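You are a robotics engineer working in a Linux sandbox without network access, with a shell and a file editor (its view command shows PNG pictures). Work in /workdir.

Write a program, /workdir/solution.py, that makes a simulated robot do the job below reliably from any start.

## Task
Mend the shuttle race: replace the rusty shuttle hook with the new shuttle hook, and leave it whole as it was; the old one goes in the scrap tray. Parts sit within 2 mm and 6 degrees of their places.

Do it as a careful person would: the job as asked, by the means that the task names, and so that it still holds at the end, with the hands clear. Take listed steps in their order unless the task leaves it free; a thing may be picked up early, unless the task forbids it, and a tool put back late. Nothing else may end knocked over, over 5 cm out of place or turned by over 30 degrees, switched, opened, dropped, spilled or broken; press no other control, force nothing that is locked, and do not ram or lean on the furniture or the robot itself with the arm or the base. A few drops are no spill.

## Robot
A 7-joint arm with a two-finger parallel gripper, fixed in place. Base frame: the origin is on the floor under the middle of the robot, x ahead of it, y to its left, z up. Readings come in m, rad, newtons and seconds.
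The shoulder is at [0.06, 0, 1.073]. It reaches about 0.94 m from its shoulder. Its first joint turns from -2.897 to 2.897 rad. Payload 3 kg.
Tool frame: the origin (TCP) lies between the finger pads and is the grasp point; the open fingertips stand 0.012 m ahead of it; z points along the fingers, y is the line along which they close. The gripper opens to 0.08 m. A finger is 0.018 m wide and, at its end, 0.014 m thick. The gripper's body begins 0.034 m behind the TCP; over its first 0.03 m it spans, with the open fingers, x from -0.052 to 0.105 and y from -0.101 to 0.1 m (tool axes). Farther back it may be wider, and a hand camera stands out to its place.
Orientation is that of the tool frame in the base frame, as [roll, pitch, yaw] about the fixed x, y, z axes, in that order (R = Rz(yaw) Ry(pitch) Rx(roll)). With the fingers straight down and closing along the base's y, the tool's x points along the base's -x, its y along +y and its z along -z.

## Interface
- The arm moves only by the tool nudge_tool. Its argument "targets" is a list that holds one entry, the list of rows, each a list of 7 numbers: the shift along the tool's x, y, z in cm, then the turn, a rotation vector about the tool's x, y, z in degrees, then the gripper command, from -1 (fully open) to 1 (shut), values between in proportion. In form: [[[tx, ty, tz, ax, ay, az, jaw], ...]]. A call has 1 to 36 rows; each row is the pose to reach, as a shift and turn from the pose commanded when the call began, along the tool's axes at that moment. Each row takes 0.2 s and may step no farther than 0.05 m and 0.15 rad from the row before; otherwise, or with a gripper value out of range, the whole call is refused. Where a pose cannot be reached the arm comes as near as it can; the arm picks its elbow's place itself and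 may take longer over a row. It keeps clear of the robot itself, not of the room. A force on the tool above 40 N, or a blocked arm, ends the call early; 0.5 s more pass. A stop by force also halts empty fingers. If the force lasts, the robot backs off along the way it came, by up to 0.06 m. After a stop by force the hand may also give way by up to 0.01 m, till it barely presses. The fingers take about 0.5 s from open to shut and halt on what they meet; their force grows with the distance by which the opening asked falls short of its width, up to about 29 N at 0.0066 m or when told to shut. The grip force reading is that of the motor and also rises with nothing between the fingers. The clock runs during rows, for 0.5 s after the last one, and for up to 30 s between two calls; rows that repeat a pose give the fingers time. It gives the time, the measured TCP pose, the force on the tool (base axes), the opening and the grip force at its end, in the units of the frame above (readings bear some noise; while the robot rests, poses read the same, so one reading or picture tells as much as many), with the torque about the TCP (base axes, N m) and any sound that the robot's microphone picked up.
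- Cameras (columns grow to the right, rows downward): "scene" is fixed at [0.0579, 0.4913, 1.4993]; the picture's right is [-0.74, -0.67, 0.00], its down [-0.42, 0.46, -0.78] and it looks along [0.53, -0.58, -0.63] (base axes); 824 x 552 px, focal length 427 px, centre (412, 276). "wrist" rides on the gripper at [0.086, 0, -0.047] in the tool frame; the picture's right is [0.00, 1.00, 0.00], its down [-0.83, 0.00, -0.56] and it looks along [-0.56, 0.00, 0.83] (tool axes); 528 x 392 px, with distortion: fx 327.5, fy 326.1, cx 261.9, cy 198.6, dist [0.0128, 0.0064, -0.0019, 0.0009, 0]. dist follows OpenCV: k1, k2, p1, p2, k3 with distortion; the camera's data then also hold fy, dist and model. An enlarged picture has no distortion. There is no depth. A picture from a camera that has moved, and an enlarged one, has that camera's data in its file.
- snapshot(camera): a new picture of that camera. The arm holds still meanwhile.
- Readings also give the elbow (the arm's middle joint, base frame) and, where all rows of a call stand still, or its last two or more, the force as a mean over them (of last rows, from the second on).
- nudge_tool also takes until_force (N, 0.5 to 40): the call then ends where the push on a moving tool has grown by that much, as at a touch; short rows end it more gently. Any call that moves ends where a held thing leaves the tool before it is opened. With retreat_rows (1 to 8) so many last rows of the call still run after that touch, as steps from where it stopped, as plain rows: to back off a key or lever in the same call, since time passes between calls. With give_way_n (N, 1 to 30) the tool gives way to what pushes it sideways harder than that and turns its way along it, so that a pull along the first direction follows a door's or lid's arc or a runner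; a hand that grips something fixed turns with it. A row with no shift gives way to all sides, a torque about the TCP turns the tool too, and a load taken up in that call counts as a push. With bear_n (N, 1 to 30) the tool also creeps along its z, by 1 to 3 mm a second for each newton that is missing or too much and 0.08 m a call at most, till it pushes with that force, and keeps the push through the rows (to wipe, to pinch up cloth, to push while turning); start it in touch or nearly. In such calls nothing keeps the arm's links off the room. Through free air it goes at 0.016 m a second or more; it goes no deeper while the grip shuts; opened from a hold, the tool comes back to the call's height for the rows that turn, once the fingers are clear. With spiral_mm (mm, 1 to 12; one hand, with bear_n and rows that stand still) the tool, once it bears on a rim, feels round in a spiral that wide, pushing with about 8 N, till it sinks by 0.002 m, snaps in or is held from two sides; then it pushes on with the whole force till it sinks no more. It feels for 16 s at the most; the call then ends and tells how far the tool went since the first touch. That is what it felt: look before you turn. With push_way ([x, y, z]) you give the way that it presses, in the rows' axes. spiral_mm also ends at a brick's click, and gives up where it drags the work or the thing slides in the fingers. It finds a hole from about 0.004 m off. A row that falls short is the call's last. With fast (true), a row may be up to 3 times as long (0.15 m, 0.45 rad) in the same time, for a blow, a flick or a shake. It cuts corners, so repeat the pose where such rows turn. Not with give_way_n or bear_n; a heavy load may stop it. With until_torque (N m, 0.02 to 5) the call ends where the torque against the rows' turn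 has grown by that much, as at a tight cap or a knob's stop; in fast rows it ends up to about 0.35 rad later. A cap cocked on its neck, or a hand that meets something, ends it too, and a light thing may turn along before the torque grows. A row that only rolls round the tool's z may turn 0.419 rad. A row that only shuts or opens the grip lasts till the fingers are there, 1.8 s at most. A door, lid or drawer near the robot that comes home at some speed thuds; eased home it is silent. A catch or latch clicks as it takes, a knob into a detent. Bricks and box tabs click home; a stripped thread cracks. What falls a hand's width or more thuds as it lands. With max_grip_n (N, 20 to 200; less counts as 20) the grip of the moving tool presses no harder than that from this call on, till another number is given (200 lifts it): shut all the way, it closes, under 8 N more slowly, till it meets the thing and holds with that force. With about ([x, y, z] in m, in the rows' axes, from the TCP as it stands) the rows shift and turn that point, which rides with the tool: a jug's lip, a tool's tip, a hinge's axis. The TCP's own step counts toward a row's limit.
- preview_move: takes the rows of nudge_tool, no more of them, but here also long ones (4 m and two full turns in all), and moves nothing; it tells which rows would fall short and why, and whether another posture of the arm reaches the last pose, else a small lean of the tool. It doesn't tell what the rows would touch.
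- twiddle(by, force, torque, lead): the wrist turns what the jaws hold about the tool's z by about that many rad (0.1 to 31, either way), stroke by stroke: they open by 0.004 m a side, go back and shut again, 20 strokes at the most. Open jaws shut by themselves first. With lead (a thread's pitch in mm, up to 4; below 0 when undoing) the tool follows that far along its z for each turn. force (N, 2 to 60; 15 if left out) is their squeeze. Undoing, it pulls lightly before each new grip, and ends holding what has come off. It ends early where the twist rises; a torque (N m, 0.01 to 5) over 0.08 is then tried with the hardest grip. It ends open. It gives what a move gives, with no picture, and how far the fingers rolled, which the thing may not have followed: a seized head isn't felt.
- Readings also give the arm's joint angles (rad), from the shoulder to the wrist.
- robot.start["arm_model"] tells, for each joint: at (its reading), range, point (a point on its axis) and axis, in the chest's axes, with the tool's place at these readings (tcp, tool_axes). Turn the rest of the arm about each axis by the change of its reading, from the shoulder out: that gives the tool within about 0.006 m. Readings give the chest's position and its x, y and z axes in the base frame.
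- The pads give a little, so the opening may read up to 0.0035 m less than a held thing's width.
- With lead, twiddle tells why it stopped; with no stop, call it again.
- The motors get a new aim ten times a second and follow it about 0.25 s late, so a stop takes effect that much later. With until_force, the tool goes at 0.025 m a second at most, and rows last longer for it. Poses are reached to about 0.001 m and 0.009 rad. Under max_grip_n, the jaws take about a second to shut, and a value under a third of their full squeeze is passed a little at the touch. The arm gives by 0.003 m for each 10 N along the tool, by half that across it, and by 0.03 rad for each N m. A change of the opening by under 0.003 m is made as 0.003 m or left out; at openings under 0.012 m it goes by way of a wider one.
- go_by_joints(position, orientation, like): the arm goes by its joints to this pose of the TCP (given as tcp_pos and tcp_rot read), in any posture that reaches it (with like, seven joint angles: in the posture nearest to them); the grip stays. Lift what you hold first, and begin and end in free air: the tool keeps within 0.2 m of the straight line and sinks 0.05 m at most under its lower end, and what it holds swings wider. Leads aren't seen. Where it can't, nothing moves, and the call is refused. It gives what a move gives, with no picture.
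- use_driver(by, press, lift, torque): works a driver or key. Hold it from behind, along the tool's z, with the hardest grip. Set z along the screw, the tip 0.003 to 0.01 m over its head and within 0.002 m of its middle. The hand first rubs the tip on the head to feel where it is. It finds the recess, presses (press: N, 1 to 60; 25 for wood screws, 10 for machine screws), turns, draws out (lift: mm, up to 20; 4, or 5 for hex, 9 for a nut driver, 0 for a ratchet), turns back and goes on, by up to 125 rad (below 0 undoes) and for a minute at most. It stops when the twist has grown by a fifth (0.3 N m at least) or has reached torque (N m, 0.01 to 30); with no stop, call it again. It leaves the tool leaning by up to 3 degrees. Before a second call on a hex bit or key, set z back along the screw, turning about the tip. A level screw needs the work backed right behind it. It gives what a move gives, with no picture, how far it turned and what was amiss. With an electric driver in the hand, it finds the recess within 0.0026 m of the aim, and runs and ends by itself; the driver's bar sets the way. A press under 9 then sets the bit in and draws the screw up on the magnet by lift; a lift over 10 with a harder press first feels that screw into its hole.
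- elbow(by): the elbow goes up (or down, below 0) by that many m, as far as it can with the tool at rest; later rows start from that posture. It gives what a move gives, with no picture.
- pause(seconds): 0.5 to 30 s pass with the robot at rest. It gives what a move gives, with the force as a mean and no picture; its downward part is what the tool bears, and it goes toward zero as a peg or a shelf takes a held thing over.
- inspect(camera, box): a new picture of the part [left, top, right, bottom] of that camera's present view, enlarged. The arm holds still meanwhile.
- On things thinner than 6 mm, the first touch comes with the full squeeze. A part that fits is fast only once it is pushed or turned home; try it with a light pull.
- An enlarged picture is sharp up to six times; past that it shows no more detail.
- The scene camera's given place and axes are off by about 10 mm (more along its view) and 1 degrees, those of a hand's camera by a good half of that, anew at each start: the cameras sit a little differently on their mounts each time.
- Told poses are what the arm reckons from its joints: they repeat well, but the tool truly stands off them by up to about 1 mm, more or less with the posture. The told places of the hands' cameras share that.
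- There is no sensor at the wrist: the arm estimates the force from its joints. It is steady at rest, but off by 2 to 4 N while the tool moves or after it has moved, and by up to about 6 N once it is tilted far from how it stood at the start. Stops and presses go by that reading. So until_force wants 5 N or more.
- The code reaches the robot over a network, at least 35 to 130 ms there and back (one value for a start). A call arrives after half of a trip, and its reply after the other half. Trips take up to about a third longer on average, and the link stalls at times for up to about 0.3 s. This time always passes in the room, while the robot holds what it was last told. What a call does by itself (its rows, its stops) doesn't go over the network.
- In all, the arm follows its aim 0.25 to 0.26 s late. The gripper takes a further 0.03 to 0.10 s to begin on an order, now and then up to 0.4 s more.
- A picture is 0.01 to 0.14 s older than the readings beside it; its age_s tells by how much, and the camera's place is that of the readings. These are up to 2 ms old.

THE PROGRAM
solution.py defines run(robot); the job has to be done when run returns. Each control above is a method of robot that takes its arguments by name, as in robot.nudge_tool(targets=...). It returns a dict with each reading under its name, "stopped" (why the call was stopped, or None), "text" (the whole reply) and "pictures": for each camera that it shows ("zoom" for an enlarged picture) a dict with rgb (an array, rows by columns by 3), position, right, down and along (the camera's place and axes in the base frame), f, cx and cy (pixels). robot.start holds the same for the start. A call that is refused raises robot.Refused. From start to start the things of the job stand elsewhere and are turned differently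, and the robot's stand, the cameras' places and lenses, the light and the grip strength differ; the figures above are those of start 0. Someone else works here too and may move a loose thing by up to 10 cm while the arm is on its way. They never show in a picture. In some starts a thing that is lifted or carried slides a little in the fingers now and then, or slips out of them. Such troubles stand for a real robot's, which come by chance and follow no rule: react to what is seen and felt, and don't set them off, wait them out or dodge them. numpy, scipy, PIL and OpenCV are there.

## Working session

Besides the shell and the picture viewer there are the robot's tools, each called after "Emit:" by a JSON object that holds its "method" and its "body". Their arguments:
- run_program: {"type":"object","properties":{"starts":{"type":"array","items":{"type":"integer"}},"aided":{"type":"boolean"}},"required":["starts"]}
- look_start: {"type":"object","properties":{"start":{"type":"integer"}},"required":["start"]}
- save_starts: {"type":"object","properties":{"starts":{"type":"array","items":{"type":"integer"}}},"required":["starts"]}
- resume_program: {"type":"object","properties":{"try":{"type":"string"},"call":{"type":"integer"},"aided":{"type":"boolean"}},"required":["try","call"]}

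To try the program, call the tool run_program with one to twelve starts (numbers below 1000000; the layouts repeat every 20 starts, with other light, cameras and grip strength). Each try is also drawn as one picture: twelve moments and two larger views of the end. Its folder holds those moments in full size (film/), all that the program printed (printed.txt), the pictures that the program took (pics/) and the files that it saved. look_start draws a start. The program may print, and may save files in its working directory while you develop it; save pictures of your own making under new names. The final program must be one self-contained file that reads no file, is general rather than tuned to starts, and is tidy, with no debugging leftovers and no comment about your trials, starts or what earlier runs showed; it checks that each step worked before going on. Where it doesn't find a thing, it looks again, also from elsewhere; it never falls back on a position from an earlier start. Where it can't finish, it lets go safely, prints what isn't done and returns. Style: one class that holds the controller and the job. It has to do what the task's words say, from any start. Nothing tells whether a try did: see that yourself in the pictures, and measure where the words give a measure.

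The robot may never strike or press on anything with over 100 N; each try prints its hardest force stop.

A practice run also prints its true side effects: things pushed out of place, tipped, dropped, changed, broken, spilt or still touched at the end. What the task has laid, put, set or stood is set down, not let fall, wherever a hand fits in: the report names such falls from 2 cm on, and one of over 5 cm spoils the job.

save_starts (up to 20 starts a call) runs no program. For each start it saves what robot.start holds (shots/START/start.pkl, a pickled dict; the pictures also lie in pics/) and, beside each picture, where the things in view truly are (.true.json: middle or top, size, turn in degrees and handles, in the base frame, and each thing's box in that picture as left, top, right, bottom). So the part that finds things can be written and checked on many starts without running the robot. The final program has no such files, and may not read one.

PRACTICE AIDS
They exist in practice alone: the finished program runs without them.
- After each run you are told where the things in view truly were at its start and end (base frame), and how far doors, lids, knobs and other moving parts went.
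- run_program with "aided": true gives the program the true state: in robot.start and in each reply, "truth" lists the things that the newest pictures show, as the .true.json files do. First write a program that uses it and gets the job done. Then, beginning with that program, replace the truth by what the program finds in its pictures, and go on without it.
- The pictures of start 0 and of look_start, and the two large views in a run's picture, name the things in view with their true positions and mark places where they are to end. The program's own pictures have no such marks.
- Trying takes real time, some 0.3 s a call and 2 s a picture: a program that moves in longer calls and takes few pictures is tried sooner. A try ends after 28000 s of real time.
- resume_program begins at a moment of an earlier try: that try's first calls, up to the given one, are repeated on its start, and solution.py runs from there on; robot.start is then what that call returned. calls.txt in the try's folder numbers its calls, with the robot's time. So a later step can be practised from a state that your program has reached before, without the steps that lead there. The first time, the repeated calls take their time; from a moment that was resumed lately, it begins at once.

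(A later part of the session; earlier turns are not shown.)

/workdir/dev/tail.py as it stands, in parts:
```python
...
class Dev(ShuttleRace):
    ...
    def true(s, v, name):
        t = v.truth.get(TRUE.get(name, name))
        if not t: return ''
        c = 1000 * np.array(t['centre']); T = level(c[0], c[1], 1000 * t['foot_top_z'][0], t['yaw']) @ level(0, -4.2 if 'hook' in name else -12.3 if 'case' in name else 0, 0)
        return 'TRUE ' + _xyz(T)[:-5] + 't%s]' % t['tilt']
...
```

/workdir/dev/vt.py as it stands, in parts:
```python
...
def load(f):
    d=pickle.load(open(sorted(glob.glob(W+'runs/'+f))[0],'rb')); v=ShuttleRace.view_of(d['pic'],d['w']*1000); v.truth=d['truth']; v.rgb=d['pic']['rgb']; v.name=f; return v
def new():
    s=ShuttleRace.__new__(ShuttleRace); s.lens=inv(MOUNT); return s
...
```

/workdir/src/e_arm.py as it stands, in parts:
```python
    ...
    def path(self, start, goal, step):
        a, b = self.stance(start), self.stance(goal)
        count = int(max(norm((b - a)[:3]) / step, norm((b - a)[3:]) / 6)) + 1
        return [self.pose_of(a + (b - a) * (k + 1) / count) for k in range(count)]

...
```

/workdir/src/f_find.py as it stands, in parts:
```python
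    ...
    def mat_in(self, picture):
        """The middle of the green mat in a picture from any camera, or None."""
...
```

```bash
cd /workdir; cat src/g_job.py; cat dev/tail.py
```

```text
    # The job

    def approach(self, name, place):
        """Stand over a part as it will be gripped and measure it; gives the grasp."""
        for _ in range(4):
            self.travel(self.over(self.plan_grasp(name, place)))
            self.measure(name)
            grasp = self.plan_grasp(name, place)
            change = self.stance(self.over(grasp)) - self.stance(self.tool)
            if self.place_of(name) == place or max(norm(change[:3]), norm(change[3:])) < 12:
                return grasp
        raise RuntimeError(f'the {name} does not stay put')

    def pick(self, name, grasp):
        part = PARTS[name]
        self.fingers(part.gape)
        if not self.move(level(0, 0, 16) @ grasp, 15) or not self.move(grasp, 4, feel=True):
            if self.tool[2, 3] > grasp[2, 3] + 2.5:
                raise RuntimeError(f'the fingers met something over the {name}')
        self.fingers(0, max_grip_n=20)
        if abs(self.opening - part.width) > 2.5:
            self.fingers(part.gape)
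            raise RuntimeError(f'the fingers missed the {name}')
        view = self.look(self.at[name] @ level(0, 0, 8), 32)
        self.held, self.grip, self.snapped = name, inv(self.tool) @ self.at[name], False
        self.grip[1, 3] = 0
        self.measure_hold(view)
        if not self.pull_free():
            self.let_go()
            raise RuntimeError(f'the {name} does not come off')
        if name in self.seated:
            self.seated.remove(name)
        if not self.rise(max(self.table + CARRY_HEIGHT - (self.tool @ self.grip)[2, 3], 2), 6):
            raise RuntimeError(f'the {name} did not lift off')

    def pull_free(self):
        """Lift the held part a little, and put it back if the block comes with it. Tells whether it is free."""
        unloaded = self.force[2]
        for _ in range(3):
            self.rise(8.5, 1.5, max_grip_n=200)
            if unloaded - self.force[2] < 9:
                return True
            self.rise(-8.5, 3)
        return False

    def hover(self, pose):
        """Carry the held part over a pose and look at both."""
        self.travel(self.at_height(pose, self.table + CARRY_HEIGHT) @ inv(self.grip))
        middle = (pose[:3, 3] + (self.tool @ self.grip)[:3, 3] + [0, 0, 10]) / 2
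        view = self.look(level(*middle), 25 + 0.6 * (self.table + CARRY_HEIGHT - pose[2, 3]))
        self.measure_hold(view)
        return view

    def let_go(self):
        name, self.held = self.held, None
        self.at[name] = self.tool @ self.grip
        self.fingers(PARTS[name].gape)
        self.move(self.over(self.tool), 10)

    def set_down(self, pose):
        """Lower the held part to a pose on a flat support and let go of it there."""
        name, goal = self.held, pose @ inv(self.grip)
        free = self.move(level(0, 0, 22) @ goal, 15) and self.move(level(0, 0, 4) @ goal, 4, feel=True)
        if free:
            self.lower(self.tool[2, 3] - goal[2, 3] + 0.5)
        if self.tool[2, 3] > goal[2, 3] + 3:
            raise RuntimeError(f'the {name} met something on its way down')
        self.let_go()
        self.at[name] = self.upright(self.at[name], pose[2, 3] - self.table)

    def park(self):
        """Set the held part down on the mat, at a spot that is seen to be bare."""
        name, free = self.held, self.free.copy()
        for _ in range(6):
            pose = self.plan_parking(name, free.copy())
            view = self.hover(pose)
            area = np.vstack([PARTS[name].outline * [share, share, 0, 1, 1, 1] for share in (0.4, 0.8, 1.1)])
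            area = area[self.unhidden(view, pose, area, self.screens())]
            pixels = self.pixels(view, self.to_camera(view, pose), area)
            if not len(area) or self.is_green(self.sample(view, pixels[None])).mean() > 0.95:
                return self.set_down(pose)
            cell = np.rint((inv(self.mat) @ pose)[:2, 3] / 2).astype(int) + len(free) // 2
            cv2.circle(free, cell.tolist(), 10, 0, -1)
        raise RuntimeError(f'no bare spot was found for the {name}')

    def scrap(self):
        """Set the held part down in the middle of the scrap tray."""
        name = self.held
        for _ in range(3):
            middle, yaw = self.at['tray'][:2, 3], yaw_of(self.tool @ self.grip)
            points = self.obstacles(name)
            poses = {turn: level(*middle, self.table + TRAY_FLOOR, yaw + turn) for turn in range(-180, 180, 10)}
            pose = poses[max(poses, key=lambda turn: self.fitness(poses[turn] @ inv(self.grip), name, points)
                             - abs(turn) / 40)]
            self.hover(pose)
            self.at['tray'], match = self.spot(self.look(), 'tray', self.at['tray'], 25, 15)
            if match < 0.4:
                raise RuntimeError('the scrap tray is not where it was')
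            if norm(self.at['tray'][:2, 3] - middle) < 6:
                return self.set_down(pose)
        raise RuntimeError('the scrap tray does not stay put')

    def line_up(self, pose):
        """Bring the held part to a pose as exactly as the arm allows."""
        self.move(pose @ inv(self.grip), 5, feel=True)
        for _ in range(3):
            self.measure_hold(self.look(pose @ level(0, 0, 8), 32))
            error = (pose - self.tool @ self.grip)[:3, 3] * [1, 1, 0]
            if norm(error) < 0.45:
                return
            self.nudge([level(*0.7 * error @ self.tool[:3, :3])])

    def insert(self):
        """Set the held part into the race; after a miss it is measured anew and aimed a little to one side."""
        name, part = self.held, PARTS[self.held]
        for ahead, aside in ((0, 0), (0, 0), (0.7, 0), (-0.7, 0), (0, 0.7), (0, -0.7), (1.5, 0), (-1.5, 0)):
            self.measure_block(self.hover(self.seat(name)))
            if not self.fits_race():
                return self.park()
            seat = level(*self.tool[:3, :2] @ [ahead, aside]) @ self.seat(name)
            self.line_up(level(0, 0, part.rim - part.seat + 3) @ seat)
            self.lower((self.tool @ self.grip - seat)[2, 3] + 1.0)
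            if (self.tool @ self.grip - seat)[2, 3] < 2.5:
                self.let_go()
                self.at[name] = self.seat(name)
                self.seated.append(name)
                return
            if not self.pull_free():
                self.let_go()
                break
        raise RuntimeError(f'the {name} does not go in')

    def press_home(self, name):
        """Push a snap fit home with both fingertips. Tells whether the part now holds as it should."""
        if not PARTS[name].press:
            return True
        opening, top = PARTS[name].press
        for _ in range(2):
            if not self.snapped:
                self.fingers(opening)
                self.move(level(*self.at[name][:3, 3] + [0, 0, top + 17], yaw_of(self.tool)) @ FINGERS_DOWN, 10)
                self.lower(5)
                self.nudge([np.eye(4)] * 8, bear_n=30, give_way_n=3)
                self.rise(30, 6)
        return self.snapped

    def fits_race(self):
        """Whether the held part can be set into the race without taking it anew."""
        tool = self.seat(self.held) @ inv(self.grip)
        return tilt_of(tool) < 5 and self.fitness(tool, self.held, self.obstacles(self.held, True)) > -20

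    def recover(self, name):
        """After a setback: get clear, set down what is held, and look over the whole mat again."""
        if self.held:
            self.park()
        self.move(self.over(self.tool), 10)
        self.fingers(80)
        views = self.overviews()[:3]
        for thing in ('block', 'tray'):
            self.find_loose(views[:2], thing)
        if name not in self.seated:
            self.find_loose(views, name)

    def bring(self, name, place):
        """Bring a part to its place, and see that it lies there."""
        trouble = None
        for _ in range(10):
            try:
                if trouble:
                    self.recover(name)
                    trouble = None
                grasp = self.approach(name, place)
                if self.place_of(name) == place and (place != 'race' or self.press_home(name)):
                    return
                self.pick(name, grasp)
                if place == 'tray':
                    self.scrap()
                elif place == 'race' and self.fits_race():
                    self.insert()
                else:
                    self.park()
            except RuntimeError as setback:
                trouble = setback
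                print(f'Setback: {setback}.')
        raise RuntimeError(trouble or f'the {name} does not come to rest in its place')

    def withdraw(self):
        """Set down whatever is still held and take the hand away."""
        if self.held:
            try:
                self.park()
            except RuntimeError:
                if self.held:
                    self.lower(min(self.tool[2, 3] - self.table, 140), 4)
                    self.let_go()
        if self.mat is not None:
            self.move(self.at_height(self.tool, max(self.tool[2, 3], self.table + 100)), 10)
            self.travel(self.overlook(self.mat[:2, 3], -135))

    def mend(self):
        left = list(STEPS)
        try:
            self.prepare()
            while left:
                self.bring(*left[0])
                left.pop(0)
            print('The new hook is in, the race is whole again and the rusty hook lies in the scrap tray.')
        except (RuntimeError, self.robot.Refused) as trouble:
            print(f'Stopped: {trouble}. Not done:', ', '.join(f'{name} to the {place}' for name, place in left))
        try:
            self.withdraw()
        except (RuntimeError, self.robot.Refused) as trouble:
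            print(f'The hand could not withdraw: {trouble}.')


def run(robot):
    ShuttleRace(robot).mend()


import pickle, traceback, time as _time
np.set_printoptions(precision=2, suppress=True, linewidth=200)
def _xyz(T): return '[%.1f %.1f %.1f y%.1f t%.1f]' % (*T[:3, 3], yaw_of(T), tilt_of(T))
TRUE = {'new hook': 'new shuttle hook', 'rusty hook': 'rusty shuttle hook', 'block': 'race block', 'tray': 'scrap tray', 'bobbin': 'green bobbin'}
class Spy:
    def __init__(s, robot):
        s.r = robot; s.start = robot.start; s.Refused = robot.Refused; s.n = 0; s.truth = {}; s.last = robot.start; s.f = open('log.txt', 'w'); s.t = 0
    def log(s, *a): print('%3d %5.1f' % (s.n, s.t), *a, file=s.f, flush=True)
    def __getattr__(s, k):
        fn = getattr(s.r, k)
        def call(**kw):
            s.n += 1; r = fn(**kw); s.last = r; s.t = r.get('time', s.t)
            t = r.get('truth')
            if t:
                if isinstance(t, dict): t = t.get('things') or sum([(v['things'] if isinstance(v, dict) else v) for v in t.values()], [])
                s.truth = {x['name']: x for x in t}
            if k == 'nudge_tool':
                rows = kw['targets'][0]
                s.log('   nudge', len(rows), np.array(rows[-1]) * [10, 10, 10, 1, 1, 1, 1], 'feel' if 'until_force' in kw else '', '->', 1000 * np.array(r['tcp_pos']), 'F', r['force'], 'w', round(1000 * r['gripper_width'], 1), r['stopped'] or '', r.get('heard') or '')
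            return r
        return call
class Dev(ShuttleRace):
    def __init__(s, robot):
        s.meta = []; ShuttleRace.__init__(s, robot); s.log = robot.log
    def look(s, pose=None, half=50.0):
        v = ShuttleRace.look(s, pose, half); v.n = s.robot.n; v.truth = s.robot.truth
        v.rec = dict(n=v.n, opening=v.opening, truth=v.truth, lens=s.lens, table=s.table, held=s.held, grip=s.grip, at=dict(s.at), seated=list(s.seated), fits=[]); s.meta.append(v.rec)
        s.log('  look', _xyz(s.tool)); return v
    def true(s, v, name):
        t = v.truth.get(TRUE.get(name, name))
        if not t: return ''
        c = 1000 * np.array(t['centre']); T = level(c[0], c[1], 1000 * t['foot_top_z'][0], t['yaw']) @ level(0, -4.2 if 'hook' in name else -12.3 if 'case' in name else 0, 0)
        return 'TRUE ' + _xyz(T)[:-5] + 't%s]' % t['tilt']
    def spot(s, v, name, about, radius, swing=180):
        p, m = ShuttleRace.spot(s, v, name, about, radius, swing); v.rec['fits'].append((name, p, m))
        rel = 'rel ' + _xyz(inv(s.at['block']) @ p) if 'block' in s.at and norm((p - s.at['block'])[:2, 3]) < 20 else ''
        s.log(' spot', v.n, name, radius, _xyz(p), 'm %.2f' % m, rel, s.true(v, name)); return p, m
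    def refine(s, *a, **k):
        r = ShuttleRace.refine(s, *a, **k); s.recent = getattr(s, 'recent', [])[-40:] + [r]; return r
    def measure_hold(s, v):
        g = s.grip; s.recent = []
        try: ShuttleRace.measure_hold(s, v)
        finally:
            m = max([r[1] for r in s.recent] or [0]); wide = len(s.recent) > 1; v.rec['fits'].append((s.held, v.tool @ s.grip, m))
            s.log(' hold', v.n, 'WIDE %.2f' % s.recent[0][1] if wide else '', s.held, 'grip', s.grip[:3, 3], 'change', (s.grip - g)[:3, 3], Rotation.from_matrix(s.grip[:3, :3] @ g[:3, :3].T).as_rotvec(degrees=True), 'm %.2f' % m, _xyz(v.tool @ s.grip), s.true(v, s.held))
    def calibrate(s, a, b):
        ShuttleRace.calibrate(s, a, b); k = norm(s.lens[0, :3]); c = inv(np.diag([1 / k, 1 / k, 1, 1]) @ s.lens)
        s.log(' CAL', (c - MOUNT)[:3, 3], Rotation.from_matrix(MOUNT[:3, :3].T @ c[:3, :3]).as_rotvec(degrees=True), 'f %.2f' % (100 * k - 100), _xyz(s.at['block']), s.true(b[-1], 'block'))
    def lower(s, depth, step=1.5):
        r = ShuttleRace.lower(s, depth, step)
        if s.held: s.log(' lower', s.held, r, 'rel', _xyz(inv(s.seat(s.held)) @ s.tool @ s.grip))
        return r
    def pick(s, name, grasp):
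        s.log('PICK', name, _xyz(grasp), 'turn %.0f' % wrap(yaw_of(grasp) - yaw_of(s.at[name]) + 90), 'room %.1f reach %.1f' % (s.clearance(grasp, s.obstacles(name, s.above_race(name)), PARTS[name].gape), s.reach_margin(grasp)))
        return ShuttleRace.pick(s, name, grasp)
    def set_down(s, pose):
        t = pose @ inv(s.grip); s.log('SET', s.held, _xyz(pose), 'room %.1f reach %.1f' % (s.clearance(t, s.obstacles(s.held), PARTS[s.held].gape), s.reach_margin(t)))
        return ShuttleRace.set_down(s, pose)
    def recover(s, name):
        s.log('RECOVER', name); return ShuttleRace.recover(s, name)
    def bring(s, name, place):
        s.log('BRING', name, place); ShuttleRace.bring(s, name, place)
        pickle.dump({k: getattr(s, k) for k in ('lens', 'table', 'at', 'seated', 'mat', 'free', 'tall')}, open('state%d.pkl' % s.robot.n, 'wb'))
_print = print
def run(robot):
    spy = Spy(robot); s = Dev(spy); t0 = _time.time()
    def say(*a, **k):
        if 'file' in k: return _print(*a, **k)
        spy.log('PRINT', *a); _print(*a)
    globals()['print'] = say
    try: s.mend()
    except Exception: spy.log(traceback.format_exc()); _print(traceback.format_exc()[-600:])
    pickle.dump(dict(meta=s.meta, mat=s.mat, free=s.free, tall=s.tall, lens=s.lens, table=s.table), open('meta.pkl', 'wb'))
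    _print('calls', spy.n, 'pics', len(s.meta), 'robot s', round(spy.t), 'real s', round(_time.time() - t0))
```

```bash
cd /workdir; cat src/d_map.py | head -5; cat dev/show.py dev/sum.py dev/vt.py dev/ed.py dev/t5.py dev/t6.py dev/t7.py; ls runs | tail -12; nproc; free -g
```

```text
    def tall_things(self, views, table):
        """Points of whatever stands more than 30 mm over the table, by stereo between the views."""
        first = views[0]
        rows, columns = np.indices(first.image.shape[:2])
import sys,json; sys.path.insert(0,'/workdir/dev')
from vt import *
def views(run):
    run=sorted(glob.glob(W+'runs/'+run))[0]
    d=pickle.load(open(run+'/meta.pkl','rb')); fs=sorted(glob.glob(run+'/pics/*_zoom.json')); out={}
    for r,f in zip(d['meta'],fs[-len(d['meta']):]):
        out[r['n']]=(r,f)
    return d,out
def get(out,n):
    r,f=out[n]; p=json.load(open(f)); p['rgb']=np.array(Image.open(f[:-4]+'png').convert('RGB'))
    v=ShuttleRace.view_of(p,r['opening']); v.rgb=p['rgb']; v.truth=r['truth']; v.rec=r; v.n=n
    s=new(); s.lens=r['lens']; s.table=r['table']; s.held=r['held']; s.grip=r['grip']; s.at=dict(r['at']); s.seated=list(r['seated']); s.tool=v.tool; s.opening=r['opening']
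    return s,v
if __name__=='__main__':
    d,out=views(sys.argv[1]); ims=[]
    for a in sys.argv[2:]:
        raw=a.endswith('r'); s,v=get(out,int(a.rstrip('r')))
        ims.append(draw(s,v,[] if raw else [(p,THINGS[n].outline) for n,p,m in v.rec['fits'] if m>0.05],1.0,a+' '+' '.join('%.2f'%m for n,p,m in v.rec['fits'][:4])))
    grid(ims,2 if len(ims)>1 else 1)
import sys,glob,re
for run in sorted(sum([glob.glob('/workdir/runs/'+a) for a in sys.argv[1:]],[])):
    out=[]; 
    for l in open(run+'/log.txt'):
        n=l.split()[0]
        if 'BRING' in l: out.append('\n  '+n+' '+l.split('BRING')[1].strip().replace('bobbin case','case').replace('race ring','ring')+':')
        elif 'PICK' in l: out.append('P'+re.search(r'turn (-?\d+)',l).group(1))
        elif ' SET ' in l: out.append('S')
        elif 'WIDE' in l: out.append('W%s(%s)'%(n,re.search(r'change \[(.*?)\]',l).group(1).replace('  ',' ').strip()))
        elif ' lower ' in l:
            v=[float(x) for x in re.search(r'rel \[(\S+) (\S+) (\S+)',l).groups()]
            if abs(v[0])+abs(v[1])<15: out.append('L(%.1f,%.1f,%.1f)'%tuple(v))
        elif 'PRINT' in l and 'new hook is in' not in l: out.append('!'+n+l.split('PRINT')[1].strip().replace('Setback:',''))
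        elif 'nudge' in l:
            for w in ('pop','snap','thud','click','held thing','above 40','blocked'):
                if w in l: out.append(w+('' if w in('pop','snap') else '@'+n))
    print(run.split('/')[-1],' '.join(out))
import pickle,glob,sys,os,time
W='/workdir/'
def source(parts=None):
    return ''.join(open(f).read() for f in sorted(glob.glob(W+'src/*.py')))
exec(source())
from PIL import Image
np.set_printoptions(precision=2,suppress=True,linewidth=170)
def load(f):
    d=pickle.load(open(sorted(glob.glob(W+'runs/'+f))[0],'rb')); v=ShuttleRace.view_of(d['pic'],d['w']*1000); v.truth=d['truth']; v.rgb=d['pic']['rgb']; v.name=f; return v
def new():
    s=ShuttleRace.__new__(ShuttleRace); s.lens=inv(MOUNT); return s
def tpose(v,n,z=None):
    t=v.truth[n]; c=np.array(t['centre'])*1000; T=level(c[0],c[1],t['foot_top_z'][0]*1000 if z is None else z,t['yaw'])
    return T@level(0,-4.2 if 'hook' in n else -12.3 if 'case' in n else 0,0)
def draw(s,v,items,k=1.0,text=''):
    im=cv2.resize(v.rgb,None,fx=k,fy=k,interpolation=cv2.INTER_CUBIC)
    for pose,o in items:
        sh=s.unhidden(v,pose,o)
        for (u,w),b in zip(s.pixels(v,s.to_camera(v,pose),o),sh):
            cv2.circle(im,(int(((u+.5)*k-.5)*16),int(((w+.5)*k-.5)*16)),12,(255,0,0) if b else (255,255,0),-1,cv2.LINE_AA,4)
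    cv2.putText(im,text,(4,14),0,0.45,(255,255,0),1); return im
def grid(ims,cols,f='dev/a.png',w=None):
    H=max(i.shape[0] for i in ims); Wd=max(i.shape[1] for i in ims); out=[]
    for i in ims:
        c=np.zeros((H,Wd,3),np.uint8); c[:i.shape[0],:i.shape[1]]=i; out.append(c)
    while len(out)%cols: out.append(np.zeros_like(out[0]))
    im=Image.fromarray(np.vstack([np.hstack(out[i:i+cols]) for i in range(0,len(out),cols)]))
    if w: im=im.resize((w,im.height*w//im.width),Image.LANCZOS)
    im.save(W+f)
def xyz(T): return np.array([*T[:3,3],yaw_of(T)])
def sub(f, a, b):
    f = '/workdir/' + {'A': 'src/a_head.py', 'B': 'src/b_shapes.py', 'C': 'src/c_vision.py', 'D': 'src/d_map.py', 'E': 'src/e_arm.py', 'F': 'src/f_find.py', 'G': 'src/g_job.py', 'T': 'dev/tail.py'}[f]
    s = open(f).read(); assert s.count(a) == 1, (f, a, s.count(a)); open(f, 'w').write(s.replace(a, b))
def between(f, a, b, new):
    f = '/workdir/' + {'A': 'src/a_head.py', 'B': 'src/b_shapes.py', 'C': 'src/c_vision.py', 'D': 'src/d_map.py', 'E': 'src/e_arm.py', 'F': 'src/f_find.py', 'G': 'src/g_job.py', 'T': 'dev/tail.py'}[f]
    s = open(f).read(); assert s.count(a) == 1, (f, a, s.count(a)); i = s.index(a); j = s.index(b, i + 1) if b else len(s); open(f, 'w').write(s[:i] + new + s[j:])
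from show import *
d,out=views('028*')
for n,(r,f) in out.items():
    s,v=get(out,n)
    for name,p,m in r['fits']:
        if name in PARTS and len(r['fits'])<3 and not s.held:
            about=s.at[name].copy()
            if name=='rusty hook' and n>85: about[2,3]=s.table+4
            q,m2=s.spot(v,name,about,20)
            t=r['truth'].get({'rusty hook':'rusty shuttle hook','bobbin':'green bobbin'}.get(name,name))
            print(n,name,xyz(p),'%.2f'%m,'->',xyz(q),'%.2f'%m2)
from show import *
d,out=views('028*')
s,v=get(out,89); name='rusty hook'
about=s.at[name].copy()
for p in s.scan(v,HOOK,about,20,np.arange(-180,180,4),6)+[level(148.5,547.4,780.7,95),level(149.5,547.4,780.7,95)]:
    q,m=s.refine(v,s.with_foot(v,name,p),p,[3,3,.2,.05,.05,5]); print(xyz(p),xyz(q),round(m,2))
    q,m=s.refine(v,s.with_foot(v,name,p),p,[3,3,2,3,3,5]); print('     ',xyz(q),round(tilt_of(q),1),round(m,2))
print(v.truth['rusty shuttle hook'])
from show import *
d,out=views('029*'); ims=[]
for n in (159,205):
    s,v=get(out,n); name=s.held
    for pose in (v.tool@s.grip, v.rec['fits'][0][1]):
        o=s.with_foot(v,name,pose); im=draw(s,v,[(pose,o)],3.0)
        c=(s.pixels(v,s.to_camera(v,pose),np.array([[0,0,8.0]]))[0]*3).astype(int)
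        x0=np.clip(c[0]-330,0,im.shape[1]-660); y0=np.clip(c[1]-330,0,im.shape[0]-520)
        ims.append(im[y0:y0+520,x0:x0+660])
grid(ims,2)
024_start11
025_start11
026_start11
027_start11
028_start11
029_start11
030_start1
030_start3
030_start4
030_start5
030_start6
030_start7
2
               total        used        free      shared  buff/cache   available
Mem:               3           0           3           0           0           3
Swap:              0           0           0
```

```bash
cd /workdir; cat runs/030_start6/log.txt | cut -c1-200 | tail -40; ls runs/030_start6 runs/030_start6/pics
```

```text
  1   1.2    nudge 3 [  0.     0.04 -66.8    0.    -0.     0.    -1.  ]  -> [  47.3  396.8 1092.8] F [-0.1, 0.3, 1.2] w 80.0  
  2   5.0    nudge 16 [ 25.59 252.37   1.2    0.07   0.07 -93.36  -1.  ]  -> [  21.6  649.7 1091.2] F [0.3, -0.5, 1.8] w 80.0  
  3   6.5    nudge 2 [0.   0.   0.   0.   0.   0.   0.68]  -> [  21.6  649.6 1091. ] F [0.2, -0.5, 2.2] w 13.2  
  4   6.5   look [21.7 649.8 1091.0 y-86.6 t0.1]
  5   8.1    nudge 2 [ 0.  0.  0.  0.  0.  0. -1.]  -> [  21.6  649.6 1091. ] F [0.1, -0.5, 2.1] w 80.0  
  6   8.9    nudge 1 [ 0.43  0.02 -1.    0.09  0.11  0.1  -1.  ]  -> [  21.6  649.7 1092.2] F [0.3, -0.9, 2.3] w 80.0  
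  7   8.9   look [21.7 649.8 1092.0 y-86.5 t0.1]
  8  10.0    nudge 2 [ 40.69 -29.85  -0.15   0.09   0.12   0.07  -1.  ]  -> [  53.6  609.9 1091.9] F [-0.4, -1.1, 0.4] w 80.0  
  9  10.0   look [54.1 610.2 1092.8 y-87.0 t0.3]
 10  11.3    nudge 3 [-0.47 60.12  0.62 -0.13 -0.23 -0.35 -1.  ]  -> [  -7.   607.1 1091.6] F [0.2, -1.0, 2.0] w 80.0  
 11  11.3   look [-6.6 607.9 1091.5 y-86.5 t0.4]
 12  12.9    nudge 4 [-89.5  -30.76  -0.9   -0.18  -0.33   0.12  -1.  ]  -> [  18.9  698.5 1092.7] F [-0.7, -1.0, 1.6] w 80.0  
 13  12.9   look [19.1 698.8 1092.1 y-86.5 t0.2]
 13  12.9  spot 7 race ring 220 [5.7 767.4 814.0 y0.0 t0.0] m 0.80  TRUE [6.0 767.0 811.0 y100.0 t0]
 13  12.9  spot 7 race ring 220 [5.4 776.2 799.1 y-0.0 t0.0] m 0.58  TRUE [6.0 767.0 811.0 y100.0 t0]
 13  12.9  spot 7 race ring 220 [5.7 757.4 828.9 y-0.0 t0.0] m 0.55  TRUE [6.0 767.0 811.0 y100.0 t0]
 13  12.9  spot 7 bobbin case 10 [6.0 766.9 818.0 y99.2 t0.0] m 0.86  TRUE [6.1 767.1 815.0 y100.0 t0]
 13  12.9  spot 7 block 10 [5.9 768.1 780.0 y100.7 t0.0] m 0.69  TRUE [6.0 767.0 777.0 y100.0 t0]
 13  12.9  CAL [-8.04 -2.97  9.97] [ 0.64 -0.01  0.45] f -0.01 [5.6 765.9 777.0 y100.2 t0.0] TRUE [6.0 767.0 777.0 y100.0 t0]
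 13  12.9  spot 7 tray 230 [-6.5 610.9 777.1 y-56.7 t0.0] m 0.94  TRUE [-6.0 612.0 777.0 y123.0 t0]
 13  12.9  spot 9 tray 230 [-6.3 610.9 777.2 y-56.8 t0.0] m 0.93  TRUE [-6.0 612.0 777.0 y123.0 t0]
 13  12.9  spot 7 new hook 230 [0.8 794.5 777.0 y-149.7 t0.0] m 0.47  TRUE [92.0 547.7 777.0 y151.0 t0]
 13  12.9  spot 9 new hook 230 [-2.9 795.1 777.0 y-31.6 t0.0] m 0.43  TRUE [92.0 547.7 777.0 y151.0 t0]
 13  12.9  spot 7 new hook 40 [-37.2 622.4 781.0 y74.9 t0.0] m 0.00  TRUE [92.0 547.7 777.0 y151.0 t0]
 13  12.9  spot 9 new hook 40 [-38.4 622.6 781.0 y61.5 t0.0] m 0.00  TRUE [92.0 547.7 777.0 y151.0 t0]
 13  12.9  spot 7 new hook 55 [3.2 781.9 801.0 y-143.1 t0.0] m 0.55 rel [16.2 -0.4 24.0 y116.7 t0.0] TRUE [92.0 547.7 777.0 y151.0 t0]
 13  12.9  spot 9 new hook 55 [1.1 785.5 801.0 y-141.5 t0.0] m 0.51  TRUE [92.0 547.7 777.0 y151.0 t0]
 13  12.9  spot 7 new hook 10 [4.4 774.3 813.0 y-142.6 t0.0] m 0.54 rel [8.5 -0.2 36.0 y117.2 t0.0] TRUE [92.0 547.7 777.0 y151.0 t0]
 13  12.9  spot 9 new hook 10 [3.0 776.3 813.0 y-142.0 t0.0] m 0.51 rel [10.7 0.7 36.0 y117.8 t0.0] TRUE [92.0 547.7 777.0 y151.0 t0]
 13  12.9  spot 7 new hook 15 [4.9 770.6 818.0 y-145.0 t0.0] m 0.54 rel [4.8 -0.1 41.0 y114.9 t0.0] TRUE [92.0 547.7 777.0 y151.0 t0]
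 13  12.9  spot 9 new hook 15 [4.0 772.2 818.0 y-143.4 t0.0] m 0.51 rel [6.5 0.5 41.0 y116.5 t0.0] TRUE [92.0 547.7 777.0 y151.0 t0]
 13  12.9 PRINT Stopped: the new hook was not found. Not done: bobbin case to the mat, bobbin to the mat, race ring to the mat, rusty hook to the tray, new hook to the race, race ring to the race, bob
 14  19.0    nudge 1 [ 0. -0. -0.  0.  0.  0. -1.]  -> [  19.2  698.3 1092.4] F [-0.2, -0.5, 1.2] w 80.0  
 15  20.2    nudge 3 [89.21  0.64  2.98  0.21  0.29  0.1  -1.  ]  -> [  24.   609.1 1088.8] F [-1.0, 0.1, 1.2] w 80.0  
runs/030_start6:
calls.txt
film
film.png
log.txt
meta.pkl
pics
printed.txt
solution.py

runs/030_start6/pics:
000_scene.json
000_scene.png
000_wrist.json
000_wrist.png
005_zoom.json
005_zoom.png
008_zoom.json
008_zoom.png
010_zoom.json
010_zoom.png
013_zoom.json
013_zoom.png
015_zoom.json
015_zoom.png
```

```bash
cd /workdir; python3 dev/show.py '030_start6' 7r 9r 11r 13r
```

```text
(no output)
```

View /workdir/dev/a.png

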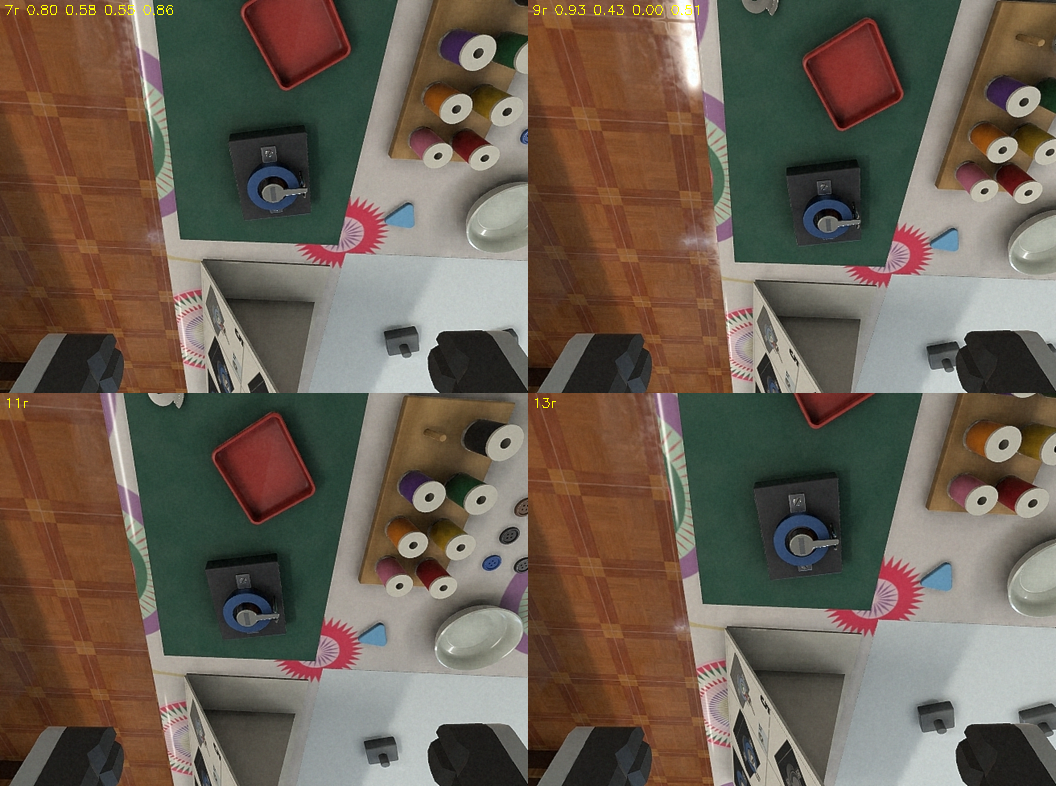

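```bash
cd /workdir; cat > dev/t8.py <<'E'
from show import *
import pickle
for f in sorted(glob.glob(W+'shots/*/start.pkl'),key=lambda f:int(f.split('/')[-2])):
    st=pickle.load(open(f,'rb')); s=new(); s.table=780
    m=s.mat_in(st['pictures']['scene'])
    t=json.load(open(glob.glob(os.path.dirname(f)+'/pics/*scene.true.json')[0])); t=t['things'] if isinstance(t,dict) else t
    names={x['name']:x for x in t}
    mat=[x for n,x in names.items() if 'mat' in n]
    print(f.split('/')[-2],None if m is None else np.round(m),[(np.round(1000*np.array(x['centre'][:2])),x['yaw']) for x in mat],{n[:8]:tuple(int(1000*c) for c in names[n]['centre'][:2]) for n in names if n in('race block','scrap tray','new shuttle hook')})
E
cd dev; python3 t8.py
```

```text
0 [684. 456.] [] {'race blo': (713, 443), 'new shut': (785, 524)}
1 [ 90. 706.] [] {'race blo': (93, 782), 'new shut': (93, 669), 'scrap tr': (60, 583)}
2 [ 80. 720.] [] {'race blo': (23, 701), 'new shut': (18, 822)}
3 [162. 648.] [] {'race blo': (186, 732), 'new shut': (233, 495)}
4 [172. 762.] [] {'race blo': (165, 789), 'new shut': (219, 667), 'scrap tr': (110, 633)}
5 [114. 710.] [] {'race blo': (105, 801), 'new shut': (64, 670), 'scrap tr': (101, 567)}
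6 [ 16. 744.] [] {'race blo': (6, 767), 'new shut': (90, 544), 'scrap tr': (-6, 612)}
7 [234. 752.] [] {'race blo': (192, 776), 'new shut': (281, 677)}
8 [525. 395.] [] {'race blo': (595, 455), 'new shut': (530, 348), 'scrap tr': (464, 265)}
9 [174. 716.] [] {'race blo': (179, 781), 'new shut': (213, 649), 'scrap tr': (110, 583)}
10 [120. 716.] [] {'race blo': (118, 777), 'new shut': (160, 593), 'scrap tr': (60, 583)}
11 [196. 666.] [] {'race blo': (118, 701), 'new shut': (253, 655), 'scrap tr': (151, 547)}
12 [179. 724.] [] {'race blo': (199, 780), 'new shut': (212, 616), 'scrap tr': (90, 653)}
13 [161. 695.] [] {'race blo': (160, 791), 'new shut': (214, 600)}
14 [123. 651.] [] {'race blo': (132, 750), 'new shut': (176, 637), 'scrap tr': (44, 604)}
15 [778. -72.] [] {'race blo': (843, -100), 'new shut': (718, -108)}
16 [164. 750.] [] {'race blo': (165, 777), 'new shut': (70, 716)}
17 [ 48. 700.] [] {'race blo': (82, 780), 'new shut': (112, 657), 'scrap tr': (10, 583)}
18 [232. 660.] [] {'race blo': (216, 690), 'new shut': (276, 562)}
19 [550. 550.] [] {'race blo': (550, 579), 'new shut': (580, 423)}
```

View /workdir/runs/030_start6/pics/000_scene.png

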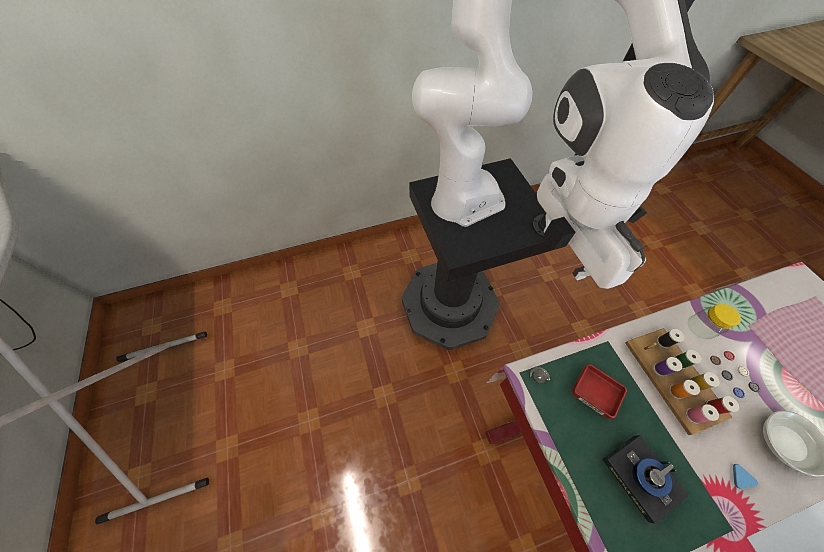

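```bash
cd /workdir; python3 dev/sum.py '030*' | grep -v "mat:\|tray:" | cut -c1-900
```

```text
030_start1 
  97 new hook race: P-0 L(1.3,0.9,4.9) L(0.9,-0.1,-0.3) 
  130 ring race: P-30 L(0.6,0.6,1.4) snap 
  159 bobbin race: P-18 L(0.7,0.6,-0.3) 
  181 case race: P-12 W188(-2.23 -0.03 0.21) L(1.6,0.4,10.5) L(1.2,0.6,10.2) L(0.6,0.4,10.5) L(1.3,2.1,9.1) L(1.5,0.9,10.0) L(1.9,0.6,10.3) L(1.3,-1.1,10.4) L(0.9,1.9,0.3) snap
030_start3 
  95 new hook race: P-0 L(0.7,0.8,-0.5) 
  114 ring race: P-30 L(1.5,0.2,1.2) snap 
  137 bobbin race: P-18 L(0.6,0.2,-0.5) P-18 L(1.3,0.2,0.1) 
  177 case race: P-12 W184(-2.24 0.08 -0.17) L(1.2,1.1,10.7) L(1.6,1.0,10.7) L(1.4,0.8,10.7) L(1.0,2.6,2.6) L(0.0,1.0,1.7) snap
030_start4 
  95 new hook race: P0 W102(-0.72 0.13 0.1) L(0.8,0.0,-0.1) 
  114 ring race: P-30 W121(-0.32 0.13 -0.43) L(1.1,0.2,0.8) snap 
  140 bobbin race: P-18 W147(-2.17 -0.04 -0.36) L(1.0,0.0,-0.1) 
  164 case race: P-12 W171(-1.03 0.03 0.73) L(0.9,0.4,9.7) L(1.2,1.8,1.2) P-12 W194(-4.54 0.6  0.47) L(0.9,0.1,8.3) L(1.3,0.1,8.5) L(0.9,-0.7,8.3) L(1.3,0.3,8.1) L(0.6,0.4,8.4) W238(0.15 -0.23 -0.09) L(1.5,-0.5,8.7) W244(-0.54 -0.03 0.43) L(0.1,-0.9,7.7) L(1.7,1.0,7.7) !258 the bobbin case does not go in. W262(0.5 -0.12 -0.21) S P-12 W284(-3.77 0.15 0.85) L(1.4,-0.4,8.8) L(1.1,-0.1,9.7) L(0.7,-0.2,9.0) L(1.0,0.7,8.6) L(0.2,-0.2,9.2) L(1.3,0.7,8.3) L(0.6,-1.7,8.3) L(0.8,1.5,8.4) !348 the bobbin case does not go in. S P-12 W375(0.05 -0.12 -0.13) L(0.6,0.4,10.1) L(0.9,0.1,10.4) L(0.4,-0.7,10.5) L(1.5,0.4,9.7) L(0.3,0.4,9.8) L(1.0,1.2,1.6) snap
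030_start5 
  96 new hook race: P10 L(0.2,-1.1,5.1) L(0.1,-0.9,4.6) L(0.4,-1.7,1.2) 
  131 ring race: P30 L(0.7,-0.4,1.7) snap 
  154 bobbin race: P18 L(0.2,-0.1,-0.2) 
  172 case race: P12 W179(-1.71 0.16 -0.2) L(0.3,0.9,1.7) snap
030_start6 !13Stopped: the new hook was not found. Not done: bobbin case to the mat, bobbin to the mat, race ring to the mat, rusty hook to the tray, new hook to the race, race ring to the race, bobbin to the race, bobbin case to the race
030_start7 
  93 new hook race: P10 L(1.4,-0.5,5.9) L(1.5,-0.0,5.3) W121(-2.58 -0.06 1.39) L(1.0,-0.4,0.3) !131 the new hook is not where it was. 
  143 ring race: P30 L(0.8,-0.1,0.9) snap 
  166 bobbin race: P-18 L(1.0,-0.4,-0.4) P-18 L(1.2,-0.3,-0.2) 
  205 case race: P-12 L(1.4,-0.4,10.6) L(1.1,0.4,0.3) snap
```

```bash
cd /workdir; awk '/BRING bobbin case race/{f=1} f' runs/030_start4/log.txt | cut -c1-230 | head -60
```

```text
164 196.3 BRING bobbin case race
165 198.0    nudge 3 [-64.56  50.39  18.84  -0.22  -0.03  -5.11   0.1 ]  -> [103.7 733.7 860.3] F [-1.1, 0.5, -0.3] w 35.5  
166 198.0   look [104.3 733.3 860.6 y9.0 t0.2]
166 198.0  spot 166 bobbin case 20 [105.3 733.2 776.7 y110.8 t0.0] m 0.78  TRUE [104.5 733.4 777.0 y111.0 t0]
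166 198.0 PICK bobbin case [105.3 733.2 795.7 y8.8 t0.0] turn -12 room 7.4 reach 69.3
167 199.9    nudge 2 [0. 0. 0. 0. 0. 0. 0.]  -> [104.  733.9 860.4] F [-0.8, 0.5, -0.2] w 39.8  
168 201.3    nudge 4 [ 1.22  0.93 48.67 -0.1  -0.01  0.18  0.  ]  -> [105.  732.9 811.7] F [-1.8, 0.2, 0.9] w 39.8  
169 202.7    nudge 4 [ 0.38 -0.27 15.97 -0.1  -0.01  0.18  0.  ] feel -> [105.8 733.9 795.9] F [-0.4, -0.3, 0.9] w 39.8  
170 204.5    nudge 2 [0. 0. 0. 0. 0. 0. 1.]  -> [106.  733.4 796.1] F [0.2, -0.3, 1.3] w 23.8  
171 204.5   look [106.8 732.9 796.3 y8.4 t0.2]
171 204.5  hold 171 WIDE 0.63 bobbin case grip [-2.36  0.03 20.26] change [-1.03  0.03  0.73] [-0.23  2.72 -9.51] m 0.63 [104.4 732.5 776.0 y120.2 t2.7] TRUE [104.6 733.2 777.0 y110.0 t0]
172 206.4    nudge 6 [-0.03 -0.02 -8.5   0.    0.    0.    1.  ]  -> [106.  733.3 804.7] F [-0.3, -0.8, -0.7] w 23.4  
173 209.0    nudge 10 [  0.    -0.09 -54.08   0.     0.     0.     1.  ]  -> [105.7 733.3 858.6] F [-0.3, -0.8, -0.7] w 23.4  
174 209.8    nudge 1 [ 0.   -0.   -0.18 -0.   -0.   -0.    1.  ]  -> [105.5 733.4 858.5] F [-0.2, -0.8, -0.7] w 23.4  
175 211.3    nudge 5 [ 71.8  -45.45  -0.21   0.27  -2.91   8.79   1.  ]  -> [170.  788.8 858.3] F [-1.9, -2.2, 1.0] w 23.4  
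176 212.2    nudge 1 [-0.15 -0.07 -0.33  0.34 -0.13 -0.04  1.  ]  -> [169.4 789.1 859.5] F [-0.6, -0.9, 0.1] w 23.4  
177 212.2   look [170.3 788.5 859.6 y-0.3 t3.2]
177 212.2  hold 177  bobbin case grip [-2.32  0.03 20.26] change [ 0.04 -0.   -0.  ] [-0.    0.    0.03] m 0.69 [166.9 788.7 839.5 y111.5 t0.4] TRUE [168.0 789.6 840.0 y102.0 t3]
177 212.2  spot 177 block 20 [165.5 788.3 777.1 y111.3 t0.0] m 0.65 rel [0.0 -0.3 -0.2 y-0.1 t0.0] TRUE [165.0 789.0 777.0 y112.0 t0]
178 213.5    nudge 2 [ 0.19 -0.39  8.35 -0.24  0.22  0.19  1.  ] feel -> [169.4 789.9 851.2] F [-2.1, -2.0, 0.3] w 23.4  
179 213.5   look [170.1 789.4 851.2 y-0.3 t2.9]
179 213.5  hold 179  bobbin case grip [-2.31  0.   20.26] change [ 0.01 -0.02 -0.  ] [-0.    0.   -0.43] m 0.69 [166.8 789.4 831.1 y111.9 t0.2] TRUE [167.0 789.6 832.0 y102.0 t3]
180 215.8    nudge 12 [ 0.87 -0.02 16.96  0.    0.    0.    1.  ] feel -> [169.3 789.8 845. ] F [0.1, -3.7, 0.8] w 23.4 stopped in row 8: the force on the tool changed by as much as was asked; the commanded pose now lies on the ro
180 215.8  lower bobbin case False rel [0.9 0.4 9.7 y0.6 t0.2]
181 217.6    nudge 6 [-0.42  0.01 -8.49  0.    0.    0.    1.  ]  -> [169.2 789.8 853.2] F [-0.9, -0.7, -0.1] w 23.4  
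182 218.4    nudge 1 [ 0.6   0.85 -5.47  0.22 -0.25  0.5   1.  ]  -> [170.3 788.3 857.9] F [-0.5, -1.2, 0.3] w 23.4  
183 218.4   look [171.2 788.0 858.5 y-0.8 t3.2]
183 218.4  hold 183  bobbin case grip [-2.22  0.01 20.26] change [ 0.09  0.01 -0.  ] [-0.   -0.    0.43] m 0.68 [167.9 788.1 838.4 y111.0 t0.4] TRUE [168.1 788.3 838.0 y101.0 t3]
183 218.4  spot 183 block 20 [164.9 788.3 777.0 y111.5 t0.0] m 0.53 rel [0.2 0.6 -0.1 y0.2 t0.0] TRUE [165.0 789.0 777.0 y112.0 t0]
184 219.7    nudge 2 [-1.47 -0.94  7.48 -0.28  0.26 -0.49  1.  ] feel -> [169.  789.8 851.6] F [-0.7, -1.4, 1.0] w 23.4  
185 219.7   look [169.5 789.2 851.7 y-0.3 t2.9]
185 219.7  hold 185  bobbin case grip [-2.25  0.03 20.26] change [-0.03  0.02 -0.  ] [-0.    0.    0.04] m 0.71 [166.2 789.2 831.5 y111.5 t0.1] TRUE [167.0 789.6 832.0 y102.0 t3]
186 222.8    nudge 12 [ 0.9  -0.01 17.47  0.    0.    0.    1.  ] feel -> [167.2 789.5 836.4] F [-1.4, -3.7, -0.1] w 23.4 stopped in row 12: the force on the tool changed by as much as was asked; the commanded pose now lies on the
186 222.8  lower bobbin case False rel [1.2 1.8 1.2 y-0.0 t0.3]
187 224.0    nudge 2 [0. 0. 0. 0. 0. 0. 0.]  -> [168.2 789.8 836.8] F [-0.1, -1.8, 0.1] w 39.4  
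188 225.6    nudge 5 [ -2.2    0.07 -44.95   0.     0.    -0.     0.  ]  -> [168.7 789.3 882. ] F [0.4, -2.3, -0.7] w 39.4  
189 226.6    nudge 2 [-2.46  0.3   3.08 -0.14  2.79 -9.9   0.  ]  -> [165.7 789.7 878.6] F [-1.3, -0.4, 1.1] w 39.4  
190 226.6   look [166.7 789.0 879.2 y9.2 t0.3]
190 226.6  spot 190 block 20 [165.4 788.3 777.3 y111.5 t0.0] m 0.72 rel [-0.1 -0.5 0.2 y0.0 t0.0] TRUE [165.0 789.0 777.0 y112.0 t0]
190 226.6  spot 190 bobbin case 20 [165.2 787.8 815.5 y101.0 t0.0] m 0.59 rel [-0.3 0.4 38.2 y-10.5 t0.0] TRUE [165.1 789.1 816.0 y100.0 t5]
190 226.6 PICK bobbin case [165.2 787.8 834.5 y-1.0 t0.0] turn -12 room 15.0 reach 12.1
191 228.5    nudge 2 [-1.52  0.88 28.74  0.11  0.26 10.25  0.  ]  -> [164.1 788.5 850.9] F [-1.4, -2.1, 0.2] w 39.4  
192 230.1    nudge 5 [ 1.06  0.66 16.42 -0.01 -0.3   0.39  0.  ] feel -> [165.7 787.8 833.9] F [-0.7, -1.2, -0.4] w 39.4  
193 231.7    nudge 2 [0. 0. 0. 0. 0. 0. 1.]  -> [165.8 788.2 834.4] F [0.4, 0.8, 1.5] w 24.2  
194 231.7   look [166.3 787.8 834.5 y-1.0 t0.6]
194 231.7  hold 194 WIDE 0.59 bobbin case grip [-5.54  0.6  19.43] change [-4.54  0.6   0.47] [ 0.22 -3.09 -2.64] m 0.61 [160.7 787.5 815.0 y103.6 t3.1] TRUE [165.1 788.3 816.0 y101.0 t5]
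195 233.6    nudge 6 [-0.03 -0.09 -8.5   0.    0.    0.    1.  ]  -> [165.4 787.2 842.2] F [-0.4, -1.3, -1.3] w 23.8  
196 234.8    nudge 3 [  0.09  -0.03 -15.79   0.     0.     0.     1.  ]  -> [165.5 787.3 858.5] F [1.0, -1.9, -0.9] w 23.8  
197 235.8    nudge 2 [ 5.47 -2.84  0.32  0.57  2.53 -7.95  1.  ]  -> [170.9 790.5 857.1] F [-0.6, -1.0, 0.5] w 23.8  
198 235.8   look [171.5 790.1 857.6 y6.7 t2.5]
198 235.8  hold 198  bobbin case grip [-5.54  0.62 19.43] change [ 0.    0.02 -0.  ] [ 0.    0.01 -0.03] m 0.77 [166.9 789.1 837.9 y111.4 t0.5] TRUE [170.6 791.0 840.0 y109.0 t3]
198 235.8  spot 198 block 20 [165.3 788.6 777.5 y111.5 t0.0] m 0.74 rel [0.3 0.0 0.2 y-0.0 t0.0] TRUE [165.0 789.0 777.0 y112.0 t0]
199 237.1    nudge 2 [-0.85 -0.27  6.33 -0.13  0.44 -0.06  1.  ] feel -> [170.9 790.3 852.3] F [-0.8, -1.2, 0.4] w 23.8  
200 237.1   look [171.7 789.9 852.4 y6.6 t3.0]
200 237.1  hold 200  bobbin case grip [-5.56  0.62 19.43] change [-0.02  0.01 -0.  ] [-0.    0.01 -0.09] m 0.77 [167.2 789.0 832.7 y111.5 t0.3] TRUE [170.6 791.0 834.0 y109.0 t2]
201 237.9    nudge 1 [-0.51 -0.29 -0.02  0.    0.    0.    1.  ]  -> [170.9 790.5 851.3] F [0.3, -1.0, 0.6] w 23.8  
202 237.9   look [171.6 789.9 851.6 y6.6 t3.0]
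202 237.9  hold 202  bobbin case grip [-5.52  0.62 19.43] change [ 0.04 -0.   -0.  ] [ 0.    0.01 -0.06] m 0.78 [167.2 789.0 831.9 y111.5 t0.3] TRUE [170.6 791.0 834.0 y109.0 t2]
203 238.8    nudge 1 [-0.45 -0.29 -0.02  0.    0.    0.    1.  ]  -> [169.4 790.8 851.1] F [1.3, -0.7, 0.2] w 23.8  
204 238.8   look [170.2 790.5 851.4 y6.7 t3.0]
```

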